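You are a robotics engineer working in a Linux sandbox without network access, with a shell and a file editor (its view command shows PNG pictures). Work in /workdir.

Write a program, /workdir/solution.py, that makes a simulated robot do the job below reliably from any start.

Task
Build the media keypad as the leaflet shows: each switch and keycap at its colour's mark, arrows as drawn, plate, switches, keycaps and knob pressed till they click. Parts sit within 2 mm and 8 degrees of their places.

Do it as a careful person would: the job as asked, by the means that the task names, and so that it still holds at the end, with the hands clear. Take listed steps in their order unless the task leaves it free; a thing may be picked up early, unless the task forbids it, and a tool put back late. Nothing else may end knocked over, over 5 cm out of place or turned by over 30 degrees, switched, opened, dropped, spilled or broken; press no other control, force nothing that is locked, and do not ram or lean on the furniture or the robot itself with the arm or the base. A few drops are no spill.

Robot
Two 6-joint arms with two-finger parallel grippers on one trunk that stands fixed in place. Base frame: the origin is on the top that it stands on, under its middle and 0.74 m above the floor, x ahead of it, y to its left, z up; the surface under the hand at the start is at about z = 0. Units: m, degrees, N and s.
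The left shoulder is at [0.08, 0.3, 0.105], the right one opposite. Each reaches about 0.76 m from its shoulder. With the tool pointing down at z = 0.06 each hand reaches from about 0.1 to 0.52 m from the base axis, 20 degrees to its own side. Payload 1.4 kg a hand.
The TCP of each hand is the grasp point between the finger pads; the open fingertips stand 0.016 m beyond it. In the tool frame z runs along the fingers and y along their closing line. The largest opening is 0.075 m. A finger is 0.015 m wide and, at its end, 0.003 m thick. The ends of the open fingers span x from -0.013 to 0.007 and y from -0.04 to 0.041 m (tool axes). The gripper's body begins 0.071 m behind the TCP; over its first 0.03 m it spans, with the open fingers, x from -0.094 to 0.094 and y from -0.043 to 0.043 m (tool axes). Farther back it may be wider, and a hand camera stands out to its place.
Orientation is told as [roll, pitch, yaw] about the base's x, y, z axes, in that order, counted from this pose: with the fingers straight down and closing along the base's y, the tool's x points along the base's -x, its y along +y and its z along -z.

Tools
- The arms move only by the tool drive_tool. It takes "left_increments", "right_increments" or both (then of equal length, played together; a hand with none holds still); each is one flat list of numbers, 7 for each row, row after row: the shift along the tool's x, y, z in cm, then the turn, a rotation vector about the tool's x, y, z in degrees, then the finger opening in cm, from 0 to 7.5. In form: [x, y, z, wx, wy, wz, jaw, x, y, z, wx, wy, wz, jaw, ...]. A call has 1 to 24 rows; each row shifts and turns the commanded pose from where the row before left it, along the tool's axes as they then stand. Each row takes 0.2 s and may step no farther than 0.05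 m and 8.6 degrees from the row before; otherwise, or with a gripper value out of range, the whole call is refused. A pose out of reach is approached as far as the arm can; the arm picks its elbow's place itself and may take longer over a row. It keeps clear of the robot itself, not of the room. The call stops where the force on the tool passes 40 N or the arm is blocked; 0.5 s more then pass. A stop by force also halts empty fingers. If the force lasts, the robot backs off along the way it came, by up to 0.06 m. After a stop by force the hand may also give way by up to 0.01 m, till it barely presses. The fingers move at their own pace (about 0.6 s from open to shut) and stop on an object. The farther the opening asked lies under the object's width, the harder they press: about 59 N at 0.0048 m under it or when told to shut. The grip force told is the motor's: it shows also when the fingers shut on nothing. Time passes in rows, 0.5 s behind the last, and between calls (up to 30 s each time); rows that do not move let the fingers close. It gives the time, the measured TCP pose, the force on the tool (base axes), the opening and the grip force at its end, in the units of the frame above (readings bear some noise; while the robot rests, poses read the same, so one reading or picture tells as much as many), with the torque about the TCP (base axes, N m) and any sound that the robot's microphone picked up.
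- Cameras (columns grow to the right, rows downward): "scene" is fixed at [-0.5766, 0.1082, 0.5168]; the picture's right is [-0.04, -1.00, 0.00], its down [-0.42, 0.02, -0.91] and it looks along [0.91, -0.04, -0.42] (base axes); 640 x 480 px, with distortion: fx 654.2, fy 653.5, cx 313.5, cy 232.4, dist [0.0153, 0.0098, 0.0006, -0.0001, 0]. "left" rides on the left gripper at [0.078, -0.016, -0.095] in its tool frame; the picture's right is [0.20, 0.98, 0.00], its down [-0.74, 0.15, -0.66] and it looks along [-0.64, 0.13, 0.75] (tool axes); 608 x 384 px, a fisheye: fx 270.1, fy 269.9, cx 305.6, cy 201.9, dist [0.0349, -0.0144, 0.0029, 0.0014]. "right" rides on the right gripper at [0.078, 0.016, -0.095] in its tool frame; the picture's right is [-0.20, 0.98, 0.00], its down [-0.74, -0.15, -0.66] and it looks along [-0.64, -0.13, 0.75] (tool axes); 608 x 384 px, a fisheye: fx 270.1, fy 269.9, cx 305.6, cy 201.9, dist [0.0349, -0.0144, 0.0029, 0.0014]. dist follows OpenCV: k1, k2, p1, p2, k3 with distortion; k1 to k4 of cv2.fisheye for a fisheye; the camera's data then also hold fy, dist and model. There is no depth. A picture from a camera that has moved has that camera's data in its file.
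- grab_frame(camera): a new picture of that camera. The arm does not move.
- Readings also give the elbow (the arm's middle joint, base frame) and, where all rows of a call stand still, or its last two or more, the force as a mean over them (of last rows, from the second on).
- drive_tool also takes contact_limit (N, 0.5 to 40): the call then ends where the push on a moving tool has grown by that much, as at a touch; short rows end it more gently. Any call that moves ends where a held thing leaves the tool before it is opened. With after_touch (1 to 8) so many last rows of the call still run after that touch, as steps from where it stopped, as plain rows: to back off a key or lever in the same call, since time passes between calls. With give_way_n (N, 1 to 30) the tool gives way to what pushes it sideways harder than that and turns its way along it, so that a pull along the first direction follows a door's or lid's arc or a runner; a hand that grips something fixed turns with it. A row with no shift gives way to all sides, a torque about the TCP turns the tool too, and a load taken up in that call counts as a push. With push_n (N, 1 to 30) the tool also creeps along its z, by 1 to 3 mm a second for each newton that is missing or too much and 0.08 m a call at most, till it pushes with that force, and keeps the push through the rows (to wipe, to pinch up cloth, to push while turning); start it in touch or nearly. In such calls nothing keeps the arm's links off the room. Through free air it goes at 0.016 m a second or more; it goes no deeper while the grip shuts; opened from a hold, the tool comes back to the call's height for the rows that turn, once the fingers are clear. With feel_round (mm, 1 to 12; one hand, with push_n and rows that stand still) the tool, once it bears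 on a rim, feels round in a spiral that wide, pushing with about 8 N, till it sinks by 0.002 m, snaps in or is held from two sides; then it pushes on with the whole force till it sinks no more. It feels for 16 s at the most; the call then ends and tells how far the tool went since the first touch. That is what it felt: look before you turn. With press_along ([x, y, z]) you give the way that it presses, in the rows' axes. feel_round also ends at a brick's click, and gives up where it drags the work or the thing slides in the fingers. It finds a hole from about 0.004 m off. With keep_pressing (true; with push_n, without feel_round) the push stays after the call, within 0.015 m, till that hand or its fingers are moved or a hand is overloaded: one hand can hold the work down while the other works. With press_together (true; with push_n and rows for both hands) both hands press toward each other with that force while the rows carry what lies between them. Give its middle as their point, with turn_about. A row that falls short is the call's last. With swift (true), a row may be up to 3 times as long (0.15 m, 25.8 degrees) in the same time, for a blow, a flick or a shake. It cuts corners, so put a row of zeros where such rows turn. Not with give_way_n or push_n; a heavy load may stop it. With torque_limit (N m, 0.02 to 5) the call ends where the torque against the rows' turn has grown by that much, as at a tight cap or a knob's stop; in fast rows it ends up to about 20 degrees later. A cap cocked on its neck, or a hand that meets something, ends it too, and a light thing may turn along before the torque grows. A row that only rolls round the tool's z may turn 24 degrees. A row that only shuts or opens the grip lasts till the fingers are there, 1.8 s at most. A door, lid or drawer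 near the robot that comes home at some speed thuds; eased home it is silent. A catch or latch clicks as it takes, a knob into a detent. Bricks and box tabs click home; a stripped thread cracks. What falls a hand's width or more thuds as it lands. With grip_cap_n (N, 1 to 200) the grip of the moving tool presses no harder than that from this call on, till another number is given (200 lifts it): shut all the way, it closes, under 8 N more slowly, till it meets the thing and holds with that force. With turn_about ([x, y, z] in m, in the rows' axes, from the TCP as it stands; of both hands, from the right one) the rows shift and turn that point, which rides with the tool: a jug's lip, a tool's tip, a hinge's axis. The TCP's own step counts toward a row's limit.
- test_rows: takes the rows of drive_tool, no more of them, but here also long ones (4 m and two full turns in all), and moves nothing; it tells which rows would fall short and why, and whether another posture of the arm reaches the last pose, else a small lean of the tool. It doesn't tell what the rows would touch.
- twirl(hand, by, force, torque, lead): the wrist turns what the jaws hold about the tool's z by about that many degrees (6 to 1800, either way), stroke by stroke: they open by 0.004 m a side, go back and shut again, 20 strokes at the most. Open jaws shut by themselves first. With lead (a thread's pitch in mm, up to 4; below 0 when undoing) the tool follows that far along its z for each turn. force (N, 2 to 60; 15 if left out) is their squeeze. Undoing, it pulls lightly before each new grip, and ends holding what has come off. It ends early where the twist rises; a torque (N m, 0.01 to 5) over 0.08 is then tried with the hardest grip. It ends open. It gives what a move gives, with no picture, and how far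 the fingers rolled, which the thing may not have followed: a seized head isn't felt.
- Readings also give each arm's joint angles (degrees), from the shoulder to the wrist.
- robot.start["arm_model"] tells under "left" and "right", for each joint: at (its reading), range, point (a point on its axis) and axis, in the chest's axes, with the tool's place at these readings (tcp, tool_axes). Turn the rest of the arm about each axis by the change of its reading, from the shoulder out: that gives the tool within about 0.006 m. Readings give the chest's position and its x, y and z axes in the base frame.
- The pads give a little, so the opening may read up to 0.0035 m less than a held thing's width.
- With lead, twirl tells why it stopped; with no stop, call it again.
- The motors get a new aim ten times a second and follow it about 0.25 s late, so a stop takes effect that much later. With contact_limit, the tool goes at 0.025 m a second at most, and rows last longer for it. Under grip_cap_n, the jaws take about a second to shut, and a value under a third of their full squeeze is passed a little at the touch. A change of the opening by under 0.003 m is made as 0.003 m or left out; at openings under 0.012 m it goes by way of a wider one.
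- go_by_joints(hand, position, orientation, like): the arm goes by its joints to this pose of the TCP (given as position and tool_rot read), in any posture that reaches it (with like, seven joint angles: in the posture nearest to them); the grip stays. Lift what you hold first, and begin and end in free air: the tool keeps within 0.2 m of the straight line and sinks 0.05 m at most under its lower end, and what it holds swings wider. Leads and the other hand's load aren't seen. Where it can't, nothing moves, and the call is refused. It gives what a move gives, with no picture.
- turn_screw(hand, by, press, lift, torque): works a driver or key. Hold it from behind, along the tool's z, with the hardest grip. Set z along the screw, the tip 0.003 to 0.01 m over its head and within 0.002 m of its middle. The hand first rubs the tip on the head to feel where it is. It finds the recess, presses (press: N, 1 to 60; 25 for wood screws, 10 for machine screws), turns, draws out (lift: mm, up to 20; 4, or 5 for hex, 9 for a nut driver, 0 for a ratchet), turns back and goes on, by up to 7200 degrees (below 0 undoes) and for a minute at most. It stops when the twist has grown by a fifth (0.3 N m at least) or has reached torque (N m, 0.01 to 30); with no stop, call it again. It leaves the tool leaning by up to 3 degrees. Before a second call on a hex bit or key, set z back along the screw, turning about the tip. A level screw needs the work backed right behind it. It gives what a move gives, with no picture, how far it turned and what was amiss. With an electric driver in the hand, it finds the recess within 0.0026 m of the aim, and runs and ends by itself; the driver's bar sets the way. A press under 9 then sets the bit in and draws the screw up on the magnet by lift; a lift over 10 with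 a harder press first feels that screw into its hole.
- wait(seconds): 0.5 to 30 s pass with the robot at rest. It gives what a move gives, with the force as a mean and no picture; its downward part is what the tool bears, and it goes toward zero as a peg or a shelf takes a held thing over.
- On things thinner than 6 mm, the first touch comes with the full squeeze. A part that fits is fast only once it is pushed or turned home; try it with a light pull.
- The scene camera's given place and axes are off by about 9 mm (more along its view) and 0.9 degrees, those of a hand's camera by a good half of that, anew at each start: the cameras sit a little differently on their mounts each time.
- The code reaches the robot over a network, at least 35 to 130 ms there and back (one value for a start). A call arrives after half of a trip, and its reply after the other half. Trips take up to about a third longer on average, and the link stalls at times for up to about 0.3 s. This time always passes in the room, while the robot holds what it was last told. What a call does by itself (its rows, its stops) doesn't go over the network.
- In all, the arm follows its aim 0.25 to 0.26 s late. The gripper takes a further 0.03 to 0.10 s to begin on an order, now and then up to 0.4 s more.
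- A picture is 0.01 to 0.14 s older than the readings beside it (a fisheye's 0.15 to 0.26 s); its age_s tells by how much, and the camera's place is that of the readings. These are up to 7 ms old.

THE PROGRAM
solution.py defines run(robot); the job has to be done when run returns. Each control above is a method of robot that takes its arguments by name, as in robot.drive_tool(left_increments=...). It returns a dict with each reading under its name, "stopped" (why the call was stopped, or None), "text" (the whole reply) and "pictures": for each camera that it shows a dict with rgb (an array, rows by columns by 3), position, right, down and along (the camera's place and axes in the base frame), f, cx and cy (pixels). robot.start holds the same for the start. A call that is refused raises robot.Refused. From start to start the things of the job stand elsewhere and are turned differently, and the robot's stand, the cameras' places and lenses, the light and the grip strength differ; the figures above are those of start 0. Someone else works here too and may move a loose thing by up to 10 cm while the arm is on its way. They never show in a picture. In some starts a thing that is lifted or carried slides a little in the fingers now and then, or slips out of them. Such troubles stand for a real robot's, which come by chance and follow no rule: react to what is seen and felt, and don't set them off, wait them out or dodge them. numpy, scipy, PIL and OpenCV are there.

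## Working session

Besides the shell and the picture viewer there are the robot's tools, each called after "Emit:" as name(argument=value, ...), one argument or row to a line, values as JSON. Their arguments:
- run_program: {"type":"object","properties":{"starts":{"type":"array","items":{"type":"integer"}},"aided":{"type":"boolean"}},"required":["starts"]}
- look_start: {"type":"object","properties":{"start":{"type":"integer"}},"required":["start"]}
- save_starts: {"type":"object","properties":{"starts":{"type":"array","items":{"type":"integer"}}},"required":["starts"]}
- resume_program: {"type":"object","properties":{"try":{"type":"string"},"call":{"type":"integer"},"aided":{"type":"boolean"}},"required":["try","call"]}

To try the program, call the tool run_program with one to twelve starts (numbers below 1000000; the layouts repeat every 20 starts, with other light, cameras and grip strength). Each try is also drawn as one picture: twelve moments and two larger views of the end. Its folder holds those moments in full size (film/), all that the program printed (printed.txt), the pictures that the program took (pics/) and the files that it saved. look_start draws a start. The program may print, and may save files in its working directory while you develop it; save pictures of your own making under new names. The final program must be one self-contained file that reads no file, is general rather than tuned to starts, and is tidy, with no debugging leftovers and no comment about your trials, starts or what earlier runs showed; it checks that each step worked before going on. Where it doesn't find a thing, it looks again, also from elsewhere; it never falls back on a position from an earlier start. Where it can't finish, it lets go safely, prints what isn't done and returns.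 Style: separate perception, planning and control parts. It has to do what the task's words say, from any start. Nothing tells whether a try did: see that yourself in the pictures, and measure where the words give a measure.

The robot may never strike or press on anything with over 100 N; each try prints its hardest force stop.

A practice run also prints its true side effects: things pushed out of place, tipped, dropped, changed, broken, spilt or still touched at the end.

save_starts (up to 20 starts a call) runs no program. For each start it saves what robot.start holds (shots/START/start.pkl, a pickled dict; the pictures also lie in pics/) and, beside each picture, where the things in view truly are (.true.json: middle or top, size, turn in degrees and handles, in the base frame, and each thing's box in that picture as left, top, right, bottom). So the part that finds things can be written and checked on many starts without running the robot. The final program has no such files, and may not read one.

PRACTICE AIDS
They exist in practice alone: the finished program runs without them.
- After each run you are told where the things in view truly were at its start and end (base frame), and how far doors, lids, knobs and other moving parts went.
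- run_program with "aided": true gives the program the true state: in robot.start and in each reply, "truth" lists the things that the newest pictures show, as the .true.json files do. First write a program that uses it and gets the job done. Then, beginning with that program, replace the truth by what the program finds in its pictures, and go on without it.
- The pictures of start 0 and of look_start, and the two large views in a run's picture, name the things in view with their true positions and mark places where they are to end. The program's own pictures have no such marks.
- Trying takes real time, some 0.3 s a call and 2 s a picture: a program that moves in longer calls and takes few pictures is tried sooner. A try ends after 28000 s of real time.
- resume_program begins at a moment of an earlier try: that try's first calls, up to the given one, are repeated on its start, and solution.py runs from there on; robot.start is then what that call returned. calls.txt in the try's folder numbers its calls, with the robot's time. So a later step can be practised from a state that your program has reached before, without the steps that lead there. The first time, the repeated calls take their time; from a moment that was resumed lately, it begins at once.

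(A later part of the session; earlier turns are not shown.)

```bash
cd /workdir; ls; wc -l src/*; cat src/i_job.py
```

```text
dev
pics
runs
shots
solution.py
src
src_016
src_018
src_019
start0
truth.py
v
   190 src/a_geometry.py
   241 src/b_shapes.py
   220 src/c_view.py
   273 src/d_belief.py
   545 src/e_sight.py
   276 src/f_plan.py
   148 src/h_control.py
   353 src/i_job.py
  2246 total
# ======================================================================================
# The job
# ======================================================================================

SURVEY = np.array([(0, 0, 95, 84, 90, -75), (20, 20, 75, 76, 90, 0), (40, 0, 95, 84, 90, 100),
                   (70, 0, 95, 84, 90, -40), Chain.PARKED], float)
BESIDE = [list(itertools.product((-60, 0, 60), (side * 50, side * 75))) for side in (-1, 1)]
SEARCH = np.vstack([np.zeros((2, 2)), ring(1, 0, sides=4)[:, :2], ring(1.8, 0, sides=6)[:, :2]])


class Hitch(Exception):
    """A step did not work, so the job looks again and tries another way."""


class Impasse(Exception):
    """A part cannot be mounted."""


class Job:
    def __init__(self, robot):
        belief = Belief()
        self.arms = [Arm(robot, belief, side) for side in ("left", "right")]
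        self.parts = [Part(belief, design) for design in designs()]
        self.keypad = self.parts[0]
        self.sight = Sight(belief, self.arms, self.parts, robot.start["pictures"]["scene"])
        self.planner = Planner(self.arms, self.sight)
        self.active = self.arms[0]

    # ---- moving

    def check(self, arm, arrived):
        """Makes sure that a move was made and that what was held still is."""
        held = self.sight.held_by(arm)
        if not arrived:
            arm.set_jaws(arm.jaws)
        if held and arm.opening < 2:
            self.sight.lose(held)
            arm.line(raised(arm.pose, HOVER))
            self.look(arm, [held])
            raise Hitch(f"the {held.name} slipped out of the fingers")
        if not arrived:
            raise Hitch(f"the {arm.side} arm was stopped on its way")

    def line(self, arm, goal):
        self.check(arm, arm.line(goal))

    def go(self, arm, joints, jaws=None):
        crowding = self.planner.crowding(arm)
        if crowding > 4:
            arm.line(raised(arm.pose, min(crowding + 12, HOVER)))
        if arm.adrift:
            arm.align_aim(arm.joints)
        if jaws is not None and abs(jaws - arm.jaws) > 2:
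            arm.set_jaws(jaws)
        self.check(arm, arm.run(self.planner.route(arm, joints)))

    def park(self, arm):
        if np.abs(arm.joints - Chain.PARKED).max() > 5:
            self.go(arm, Chain.PARKED)

    def travel(self, arm, joints, jaws=None):
        """Takes one arm to a posture, with the other out of its way, and readies it for fine moves."""
        if np.isnan(joints).any():
            raise Hitch("the place is out of reach")
        self.park(self.arms[1 - self.arms.index(arm)])
        self.active = arm
        self.go(arm, joints, jaws)
        arm.align_aim(arm.joints)

    # ---- looking

    def look(self, arm, wanted=()):
        view = arm.picture()
        self.sight.survey(arm, view, wanted)
        return view

    def look_round(self, wander=False):
        """Surveys the table with each empty hand."""
        for arm in self.arms:
            for joints in [] if self.sight.held_by(arm) else SURVEY:
                with contextlib.suppress(Hitch):
                    self.travel(arm, self.planner.outlook(arm, joints, wander), 75)
                    self.sight.overlook(arm, arm.picture())
            self.sight.leaflet.locate()

    def find(self, part):
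        """Follows up sightings till a part is recognised; where they run out, the hands look round again."""
        visited, rounds = [], 0
        while part.frame is None:
            point = self.planner.lead(part, visited)
            if point is None or len(visited) > 8:
                if rounds == 4:
                    raise Impasse(f"the {part.name} is not to be found")
                visited, rounds = [], rounds + 1
                part.lenience = 0.15 * rounds
                self.look_round(wander=True)
                continue
            visited.append(point)
            arm, tool = self.planner.viewpoint(point, part.large, self.active) or (None, None)
            if arm:
                self.planner.shun(arm, tool)
                with contextlib.suppress(Hitch):
                    self.travel(arm, arm.joints_for(tool))
                    self.look(arm)

    def expect(self, arm, part):
        """Looks at a part that the hand has come to, and makes sure that it is still where it was."""
        before = part.pose
        view = self.look(arm, [part])
        if part.frame is not None and not part.large:
            self.sight.confirm(arm, view, part)
        if part.frame is None or max(gap(before, part.pose)) > 15:
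            raise Hitch(f"the {part.name} does not lie as it did")

    # ---- taking and setting down

    def pick(self, leg, part):
        arm = leg.arm

        def over(height):
            return raised(part.pose @ leg.grasp, height)

        def approach(height):
            self.line(arm, over(height))
            before = part.pose
            if self.sight.follow(arm, arm.picture(), part) is False and height > 2:
                part.forget()
            if part.frame is None or gap(before, part.pose)[1] > 15:
                raise Hitch(f"the {part.name} does not lie as it did")

        self.travel(arm, arm.joints_for(over(HOVER)), leg.width + 14)
        self.expect(arm, part)
        approach(20 if part.large else apply(part.pose, part.points)[:, 2].max() - apply(over(0), TIP)[2] + 6)
        approach(1.5)
        self.check(arm, arm.trim(over(0), TIP, np.array([np.inf, 0.12, np.inf, 0.2, 0.3, 0.6])))
        if gap(over(0), arm.pose)[0] > 3:
            raise Hitch(f"the hand does not get down to the {part.name}")
        arm.set_jaws(0)
        note('GRIP', part.name, arm.opening, twist_between(over(0), arm.pose)[:3])
        if not -4.5 < arm.opening - leg.width < 1.5:
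            arm.set_jaws(leg.width + 14)
            arm.line(raised(arm.pose, HOVER))
            part.forget()
            raise Hitch(f"the fingers did not close on the {part.name} as they should")
        part.grip(arm, leg.grasp)
        self.line(arm, raised(arm.pose, HOVER))
        self.look(arm)
        note_held(leg, part)

    def let_go(self, arm, part, width):
        arm.relax()
        arm.set_jaws(width + 8)
        part.pass_to(None, spread((0.7, 0.7, 1.5), 1.5))
        arm.line(raised(arm.pose, HOVER))

    def set_down(self, leg, part):
        """Sets the held part on the table, to take it anew from another side or with the other hand."""
        arm = leg.arm

        def over(height):
            return shift(z=height) @ leg.place @ inverse(part.frame)

        self.travel(arm, arm.joints_for(over(HOVER)))
        self.look(arm)
        if not self.planner.room().is_clear(leg.place[None], part, 4)[0]:
            raise Hitch("something lies where the part was to be set down")
        if not leg.has_slid(part):
            self.line(arm, over(5))
            self.check(arm, arm.sink(over(-4), part.frame[:3, 3]))
            self.let_go(arm, part, leg.width)
            part.loosen((2, 2, 1), (2, 2, 5))
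            self.look(arm, [part])

    # ---- mounting

    def sight_in(self, arm, part):
        """Measures the held part and the keypad from close by."""
        view = arm.picture()
        self.sight.follow(arm, view, part)
        if self.sight.follow(arm, view, self.keypad) is False and not part.large:
            raise Hitch("the keypad does not lie as it did")

    def insert(self, leg, part):
        """Lowers the held part into its seat, searching round the aim where it is caught on the rim."""
        arm, design, keypad = leg.arm, part.design, self.keypad

        def over(height, offset=(0, 0)):
            if leg.has_slid(part):
                raise Hitch(f"the {part.name} has turned in the fingers")
            return keypad.pose @ leg.seat @ shift(*offset, height) @ inverse(part.frame)

        def sitting():
            return inverse(keypad.pose @ leg.seat) @ part.pose

        def has_sunk(highest):
            depth = max(design.sunk, highest - 1.3 - design.rim / 3)
            return sitting()[2, 3] < depth and np.hypot(*sitting()[:2, 3]) < 3 and tilt(sitting()) < 8

        def approach(height, offset=(0, 0)):
            for _ in range(3):
                self.line(arm, over(height, offset))
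                self.sight_in(arm, part)
                if max(gap(shift(*offset, height), sitting())) < 2.2 + height / 15:
                    break

        for offsets in BESIDE if part.large else [[(0, 0)]]:
            tool = self.planner.best_view(arm, [over(HOVER, offset) for offset in offsets], keypad)
            self.travel(arm, arm.joints_for(tool))
            self.expect(arm, keypad)
        approach(design.rim + 16)
        clicks, highest = arm.clicks, 0
        for count, offset in enumerate(SEARCH * (1.3 if part.large else 0.7)):
            approach(design.rim + 4, offset)
            tolerances = np.array([np.inf, np.inf, np.inf, 0.06, 0.08, 0.15 if part.large else 0.5])
            self.check(arm, arm.trim(over(design.rim, offset), part.frame[:3, 3], tolerances))
            if np.hypot(*sitting()[:2, 3] - offset) > 2.5:
                raise Hitch(f"the {arm.side} hand does not follow its aim")
            self.check(arm, arm.sink(over(-2), part.frame[:3, 3]))
            entered = sitting()[2, 3] < (design.rim + design.sunk) / 2 + 0.3
            note_try(self, leg, part, offset, entered)
            if entered or design.rim < 3 or count % 4 == 3:
                self.press(arm, part.frame[:3, 3], design.force)
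                part.loosen((0.3, 0.05, 0.5), (0.2, 1, 0.2))
            keypad.loosen((0.3, 0.3, 0), (0, 0, 0.15))
            highest = max(highest, sitting()[2, 3])
            if arm.clicks == clicks and has_sunk(highest):
                self.sight_in(arm, part)
            if arm.clicks > clicks or has_sunk(highest):
                self.let_go(arm, part, leg.width)
                return self.inspect(arm, part, arm.clicks > clicks)
        raise Hitch(f"the {part.name} does not go in")

    def press(self, arm, point, limit):
        """Pushes down with a point of the tool, harder and harder till something clicks."""
        clicks = arm.clicks
        for force in np.arange(6, max(limit, 6) + 1, 3.7):
            pushed = arm.push(point, -force * Z)
            note('  press', force, arm.force, arm.clicks - clicks)
            if not pushed or arm.clicks > clicks or np.linalg.norm(arm.force) > 34:
                break
        arm.relax()
        if arm.clicks == clicks:
            self.check(arm, True)

    def tamp(self, part):
        """Presses a part home with the shut fingertips, where it stands in its seat but has not clicked."""

        def over(height, axes):
            return shift(*apply(part.pose, part.design.crown) + height * Z) @ pose(rotation=axes[:3, :3]) @ shift(*-TIP)

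        poses = [over(30, turn(Z, yaw) @ pose(rotation=POINTING_DOWN) @ turn(Y, pitch))
                 for yaw in range(0, 360, 30) for pitch in (-30, -15, 0, 15)]
        arm, tool = self.planner.handiest(poses, self.active)
        self.planner.shun(arm, tool)
        self.travel(arm, arm.joints_for(tool), 0)
        self.look(arm, [part])
        if part.frame is None or not self.sight.is_seated(part, 2.5):
            raise Hitch(f"the {part.name} does not stand in its seat")
        self.line(arm, over(5, tool))
        self.sight.follow(arm, arm.picture(), self.keypad)
        clicks = arm.clicks
        part.tampings += 1
        self.check(arm, arm.trim(over(2, tool), TIP, np.array([np.inf, np.inf, np.inf, 0.15, 0.15, np.inf])))
        self.check(arm, arm.sink(over(-3, tool), TIP))
        self.press(arm, TIP, part.design.force + 4)
        arm.line(raised(arm.pose, HOVER))
        part.loosen(0.7, 1.5)
        self.inspect(arm, part, arm.clicks > clicks)

    def inspect(self, arm, part, clicked):
        """Looks how a part sits in its seat, and counts it as mounted once it has clicked.

        So is one that sits truly and yields no more to the fingertips, as its click may have gone unheard.
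        """
        self.keypad.loosen((0.5, 0.5, 0), (0, 0, 0.3))
        view = arm.picture()
        seen = self.sight.follow(arm, view, part)
        self.sight.follow(arm, view, self.keypad)
        note_seated(part, (seen, clicked), twist_between(np.eye(4), self.sight.sitting(part)[1]))
        if clicked or (seen and part.tampings >= 2 and self.sight.is_seated(part, 1.2)):
            self.sight.mount(part)
        elif seen is False:
            part.forget()

    def advance(self, part):
        """Takes the next step toward mounting a part."""
        self.find(self.keypad)
        self.find(part)
        if self.sight.is_seated(part, 3 if part.large else 2.2) and part.tampings < 2:
            return self.tamp(part) if part.design.force else self.sight.mount(part)
        leg = self.planner.leg(part, self.keypad) or (part.holder and self.planner.riddance(part))
        if not leg:
            self.planner.forgive()
            if not part.holder:
                part.forget()
            raise Hitch(f"there is no way to bring the {part.name} to its place")
        tool = (leg.place if part.holder else part.pose) @ leg.grasp
        try:
            (self.pick if not part.holder else self.set_down if leg.seat is None else self.insert)(leg, part)
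        except Hitch:
            self.planner.shun(leg.arm, tool)
            if leg.arm.adrift and not part.holder and part.frame is not None:
                part.forget()
            raise

    def mount(self, part):
        self.planner.forgive()
        for _ in range(30):
            try:
                self.advance(part)
            except Hitch as hitch:
                print(f"Trying again: {hitch}.")
                note('HITCH', hitch)
            if part in self.sight.mounted:
                return
        raise Impasse(f"the {part.name} could not be mounted")

    def build(self):
        for arm in self.arms:
            self.sight.overlook(arm, arm.view)
            arm.align_aim(arm.joints + (0, -2, -2, 4, 0, 0))
            arm.align_aim(arm.joints + (0, -2, 0, 2, 0, 0))
        self.sight.leaflet.locate()
        self.look_round()
        for part in self.parts[1:]:
            self.mount(part)

    def withdraw(self):
        """Sets down what a hand still holds and takes both hands clear."""
        self.planner.forgive()
        for arm, _ in itertools.product(self.arms, range(6)):
            with contextlib.suppress(Hitch):
                held = self.sight.held_by(arm)
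                leg = held and self.planner.riddance(held)
                if leg:
                    self.planner.shun(arm, leg.place @ leg.grasp)
                    self.set_down(leg, held)
                if not self.sight.held_by(arm):
                    self.park(arm)


def run(robot):
    job = JOB[0] = Job(robot)
    try:
        job.build()
    except Impasse as impasse:
        missing = [part.name for part in job.parts[1:] if part not in job.sight.mounted]
        print(f"Not finished, since {impasse}. Not mounted: {', '.join(missing)}.")
    else:
        print("The keypad is built.")
    job.withdraw()
```

```bash
cd /workdir; cat src/f_plan.py
```

```text
# ======================================================================================
# Planning
# ======================================================================================

HOVER = 40.0
STOPOVER = 18.0     # the cost of setting a part down and taking it anew
TOO_COSTLY = 150.0


def rise(tools):
    """The way up for a tool that keeps its pads in their planes."""
    closing = tools[..., :3, 1]
    return unit(Z - closing * closing[..., 2:])


def raised(tools, height):
    tools = tools.copy()
    tools[..., :3, 3] += height * rise(tools)
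    return tools


def widened(image, radius):
    size = 2 * round(radius / Ground.CELL) + 1
    return cv2.dilate(image, cv2.getStructuringElement(cv2.MORPH_ELLIPSE, (size, size)))


class Room:
    """What a plan has to keep clear of: the table, the known parts, clutter and the leaflet."""

    CLUTTER = 18

    def __init__(self, ground, leaflet, parts):
        self.ground, self.leaflet = ground, leaflet
        self.tops = np.zeros(ground.SHAPE, np.float32)
        solids = [apply(part.pose, solid.vertices) for part in parts for solid in part.solids]
        for points in sorted(solids, key=lambda points: points[:, 2].max()):
            cv2.fillConvexPoly(self.tops, cv2.convexHull(np.int32(ground.cells(points)[::-1]).T), points[:, 2].max())
        heights = np.maximum(self.tops, self.CLUTTER * np.float32(ground.labels == Ground.CLUTTER))
        self.near, self.wide = widened(heights, 4), widened(heights, 12)

    def crowding(self, points, moving):
        """Cost of each set of points. A hand on its way needs more room than one that is placed."""
        cells, heights = self.ground.cells(points), points[..., 2]

        def sunk(tops):
            return (tops[cells] - heights).max(-1)

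        intrusion = self.leaflet.intrusion(points).max(-1)
        cost = 0.5 * (intrusion + 25).clip(0) + 60 * ramp(intrusion, -3, 15) + 100 * ramp(sunk(self.tops), 0, 2)
        if moving:
            return cost + (sunk(self.wide) + 22).clip(0)
        return cost + 5 * ramp(sunk(self.near), 0, 4) + 1.5 * ramp(sunk(self.wide), 0, 8)

    def is_clear(self, places, part, margin):
        """Whether a part would have the table to itself at each of these places."""
        heights = self.wide if margin > 4 else self.near
        return heights[self.ground.cells(apply(places, part.contour()))].max(1, initial=0) == 0

    def cost(self, arm, joints, opening, moving=False, load=np.zeros((0, 3))):
        """Cost of each posture, from the joints' limits, the robot itself and the room."""
        margin = arm.chain.margin(joints)
        costs = np.where(margin > 1, (10 - margin).clip(0) ** 2 / 20, np.inf)
        able = margin > 1
        centres, radii = hand_balls(opening, arm.chain.sign)
        clearance = arm.chain.clearance(joints[able], np.vstack([centres, load]), np.r_[radii, np.zeros(len(load))])
        points = apply(arm.tools_at(joints[able]), np.vstack([hand_probes(opening), load]))
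        stretched = (75 - joints[able, 2]).clip(0) / 14
        costs[able] += (20 - clearance).clip(0) ** 2 / 18 + self.crowding(points, moving) + (not moving) * stretched ** 2
        return costs


@dataclass
class Leg:
    """One carry: the arm, the tool's pose on the part, and where the part goes."""

    arm: Hand
    grasp: np.ndarray
    width: float
    place: np.ndarray
    seat: np.ndarray    # the part's pose in the keypad; none where it is only set down on the way

    def has_slid(self, part):
        """Whether the held part sits so differently by now that the carry has to be planned anew."""
        return max(gap(inverse(self.grasp), part.frame)) > 5.5


class Planner:
    """Chooses routes, points of view and grasps, and shuns those that have failed."""

    def __init__(self, arms, sight):
        self.arms, self.sight = arms, sight
        self.failures = []
        self.random = np.random.default_rng(1)

    def room(self, without=None):
        sight = self.sight
        return Room(sight.ground, sight.leaflet, [part for part in sight.known() if part is not without and not part.holder])

    def _load(self, arm):
        held = self.sight.held_by(arm)
        return apply(held.frame, held.contour()) if held else np.zeros((0, 3))

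    def crowding(self, arm):
        """How much too near to things the hand is for setting out."""
        return self.room().crowding(apply(arm.pose, np.vstack([hand_probes(arm.opening), self._load(arm)])), True)

    def shun(self, arm, tool):
        self.failures.append((arm, tool))

    def forgive(self):
        self.failures = []

    def _shunning(self, arm, tools):
        counts = np.zeros(len(tools))
        for failed, tool in self.failures:
            alike = (tools[:, :3, :3] * tool[:3, :3]).sum((1, 2)) > 1 + 2 * np.cos(20 * DEG)
            counts += (failed is arm) * alike * (np.linalg.norm(tools[:, :3, 3] - tool[:3, 3], axis=1) < 25)
        return counts * (5 + 2 * counts)

    def _bent(self, room, arm, start, goal):
        """The straight way between two postures, bent as far as needed but never swung outward, with its worst cost."""
        load, usual, best = self._load(arm), np.array([10, 10, 12, 10, 10, 20]), np.zeros((2, 6))
        low, high = arm.chain.LOW + 1.5, arm.chain.HIGH - 1.5
        low[0] = min(start[0], goal[0]) - 2
        shares = (1 - np.cos(np.linspace(0, np.pi, 25)))[:, None] / 2
        straight = start + shares * (goal - start)
        bows = np.sin(np.pi * shares).clip(0) ** 0.7 * np.c_[np.ones(25), 1 - 2 * shares]
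        ends = room.cost(arm, straight[[0, -1]], arm.opening, True, load).clip(0, 500)
        excused = (ends * ramp(np.c_[shares, 1 - shares], 0.2, 0)).max(1)
        for scale in (1, 1, 0.5, 1.5, 0.7, 0.3) * 3:
            steps = scale * self.random.standard_normal((40, 2, 6)) * self.random.uniform(0, 1.4, (40, 2, 1))
            bends = np.vstack([[best, 0.7 * best], best + steps]).clip(-3, 3)
            paths = np.clip(straight + bows @ (bends * usual), low, high)
            costs = room.cost(arm, paths.reshape(-1, 6), arm.opening, True, load).reshape(len(paths), -1)
            excess = (costs - excused).clip(0, 500)
            choice = ((excess + excess ** 2 / 4).sum(1) + 4 * (bends ** 2).sum((1, 2))).argmin()
            best = bends[choice]
            if excess[choice].max() < 4:
                break
        return paths[choice, 2::2], excess[choice].max()

    def route(self, arm, goal):
        """Joint angles on the way to a goal. Where the direct way is barred, the hand is drawn in on the way."""
        room, start, options = self.room(), arm.joints, []
        first, last = (np.r_[joints[0], Chain.PARKED[1:5], joints[5]] for joints in (start, goal))
        for stations in ((start, goal), (start, first, goal), (start, last, goal), (start, first, last, goal)):
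            paths, costs = zip(*(self._bent(room, arm, *ends) for ends in zip(stations, stations[1:])))
            options.append((max(costs) + len(stations), np.vstack(paths)))
            if max(costs) < 6:
                break
        note('route', arm.side, goal, 'costs', np.array([option[0] for option in options]))
        return min(options, key=lambda option: option[0])[1]

    def outlook(self, arm, joints, wander):
        """A posture for a survey near the given one, drawn in as far as it takes to stay well off the leaflet."""
        shares = np.linspace(0, 1, 6)
        joints = joints + wander * self.random.uniform((0, -4, 0, -8, -10, -18), (10, 0, 4, 0, 10, 18))
        postures = joints + shares[:, None] * np.minimum(joints[1] + 20, 30) * np.array([0, -1, 0.9, 0.1, 0, 0])
        nearness = self.sight.leaflet.intrusion(apply(arm.tools_at(postures), hand_probes(75))).max(1) + 80
        return postures[(self.room().cost(arm, postures, 75, True) + 0.2 * nearness.clip(0) + 3 * shares).argmin()]

    def _viewing(self, room, arm, tools, points):
        """Cost of looking at some points from each tool pose."""
        costs = room.cost(arm, arm.joints_for(tools), arm.opening, True, self._load(arm))
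        return costs + 15 * (1 - self.sight.visible(arm, tools, points)) + (tilt(-tools) / 20) ** 2

    def best_view(self, arm, tools, part):
        """The tool pose among these that is easiest to reach and shows the most of a part."""
        return tools[self._viewing(self.room(), arm, np.array(tools), apply(part.pose, part.contour())).argmin()]

    def handiest(self, tools, active):
        """The arm and the tool pose among these that are best for pressing down with shut fingers."""
        room, tools = self.room(), np.array(tools)
        costs = np.array([room.cost(arm, arm.joints_for(tools), 0) + self._shunning(arm, tools)
                          + (tilt(-tools) / 10) ** 2 + 3 * (arm is not active) for arm in self.arms])
        arm, tool = np.unravel_index(costs.argmin(), costs.shape)
        return self.arms[arm], tools[tool]

    def lead(self, part, visited):
        """The most promising point at which to look for a part, given those looked at already, or None."""
        sight = self.sight
        blobs = [blob for blob in sight.sightings if blob.tone == part.design.tone
                 and (blob.area > 1200) == part.large and not sight.leaflet.hides(blob.eye, blob.ray)]
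        points = np.array([blob.at(10) for blob in blobs]).reshape(-1, 3)
        near = 70 if part.large else 25
        backing = (np.linalg.norm(points[:, None] - points, axis=-1) < near).sum(1).clip(0, 4)
        area, shadows = 7000 if part.large else 300, 3 * (part.design.tone == "black")
        leads = [(blob.distance / 200 + abs(np.log(blob.area / area)) + shadows - count / 2, point)
                 for blob, point, count in zip(blobs, points, backing)]
        if part.last_seen is not None:
            around = ring(85, 10, *part.last_seen[:2], 5)
            leads += [(1.5, np.r_[part.last_seen[:2], 10]), *((4, point) for point in around[sight.outside(around) < 30])]
        leads = [(cost + sight.outside(point) / 100 + 3 * sum(np.linalg.norm(point - before) < near for before in visited), point)
                 for cost, point in leads if sight.leaflet.intrusion(point) < 0]
        cost, point = min(leads, key=lambda lead: lead[0], default=(np.inf, None))
        return point if cost < 6.5 else None

    def viewpoint(self, point, large, active):
        """An arm and a tool pose from which a part at a point would show well, or None."""
        distance, radius = (235, 85) if large else (170, 25)
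        around = np.vstack([point, *(ring(size, point[2], *point[:2], 8) for size in (radius / 2, radius))])
        axes = np.array([turn(Z, yaw) @ pose(rotation=POINTING_DOWN) @ turn(Y, pitch) @ turn(X, lean)
                         for yaw in range(0, 360, 30) for pitch in (-20, 0, 20, 40) for lean in (-25, 0, 25)])
        gazes = unit(np.array([(-0.34, 0, 0.94), (-0.5, 0, 0.87), (-0.35, 0.45, 0.82), (-0.35, -0.45, 0.82)]))
        slant = np.arccos(-gazes @ axes[:, 2, :3].T).ravel() / DEG
        room, options = self.room(), []
        for arm, other in zip(self.arms, self.arms[::-1]):
            tools = np.vstack([pose(point) @ axes @ pose(-arm.seat[:3, 3] - distance * gaze) for gaze in gazes])
            costs = self._viewing(room, arm, tools, around) + self._shunning(arm, tools) + ((slant - 20) / 15) ** 2
            costs += 2 * (arm is not active) + 25 * bool(self.sight.held_by(other))
            options.append((costs.min(), arm, tools[costs.argmin()]))
        cost, arm, tool = min(options, key=lambda option: option[0])
        note('viewpoint', point, arm.side, cost)
        return (arm, tool) if cost < TOO_COSTLY / 3 else None

    def _holding(self, room, places, grasps, widths, spare, upright):
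        """Cost of holding a part at each place, for each arm and each grasp."""
        tools = np.array(places)[:, None] @ grasps
        lean = tilt(-tools)
        able = lean < 55
        costs = np.full((len(places), len(self.arms), len(grasps)), np.inf)
        for index, arm in enumerate(self.arms):
            there, above = (room.cost(arm, arm.joints_for(raised(tools[able], height)), max(widths) + spare)
                            for height in (0, HOVER))
            costs[:, index][able] = (np.maximum(there, above) + self._shunning(arm, tools[able])
                                     + upright * (lean[able] / 15) ** 2)
        return costs.reshape(len(places), -1)

    def _stopovers(self, room, part, rests):
        """Poses on bare table at which a part may be set down."""
        spots = self.sight.bare_spots(room, 24, 60 if part.large else 25)
        places = np.array([shift(*spot) @ turn(Z, yaw) @ rest
                           for spot in spots for yaw in range(0, 360, 30) for rest in rests]).reshape(-1, 4, 4)
        return places[room.is_clear(places, part, 12)]

    def riddance(self, part):
        """The carry that sets a held part down as it is, or None."""
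        room, arm, grasp = self.room(), part.holder, inverse(part.frame)
        lying = pose(rotation=part.pose[:3, :3])
        places = self._stopovers(room, part, [shift(z=-apply(lying, part.points)[:, 2].min()) @ lying])
        costs = room.cost(arm, arm.joints_for(places @ grasp), arm.opening + 10) + self._shunning(arm, places @ grasp)
        costs += np.linalg.norm(places[:, :3, 3] - part.pose[:3, 3], axis=1) / 100
        return Leg(arm, grasp, arm.opening + 2, places[costs.argmin()], None) if (costs < TOO_COSTLY).any() else None

    def leg(self, part, keypad):
        """The first carry of the cheapest way to bring a part to its seat, or None."""
        design, room = part.design, self.room(without=part)
        grasps, widths = map(list, zip(*design.grasps()))
        if part.holder:
            grasps, widths = grasps + [inverse(part.frame)], widths + [widths[0]]
        grasps = np.array(grasps)
        if part.holder:
            start = np.full((len(self.arms), len(grasps)), np.inf)
            start[self.arms.index(part.holder), -1] = 0
        else:
            start = self._holding(room, [part.pose], grasps, widths, 14, 0.5)
        seats = [self.sight.seat(part) @ turn(Z, yaw) for yaw in design.turns]
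        places = [keypad.pose @ seat for seat in seats]
        to_go = seated = self._holding(room, places, grasps, widths, 8, 1.3)
        there, resting = seated[:0], design.resting()
        for rests, worth in ((resting[:1], STOPOVER), ([] if part.large else resting[1:], 2.5 * STOPOVER)):
            stops = self._stopovers(room, part, rests) if rests and (start.ravel() + to_go).min() > worth else []
            if len(stops):
                places, seats = places + list(stops), seats + [None] * len(stops)
                there = np.vstack([there, self._holding(room, stops, grasps, widths, 14, 0.5)])
                for _ in range(2):
                    to_go = np.vstack([seated, there + STOPOVER + (there + to_go.min(0)).min(1, keepdims=True)])
        totals = start.ravel() + to_go
        place, choice = np.unravel_index(totals.argmin(), totals.shape)
        arm, grasp = divmod(choice, len(grasps))
        note('leg', part.name, self.arms[arm].side, 'cost', totals.min(), start.ravel()[choice], 'tilt', tilt(-grasps[grasp]), 'to', places[place][:3, 3], 'SEAT' if seats[place] is not None else 'STOPOVER')
        if totals.min() < TOO_COSTLY:
            return Leg(self.arms[arm], grasps[grasp], widths[grasp], places[place], seats[place])
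        return None
```

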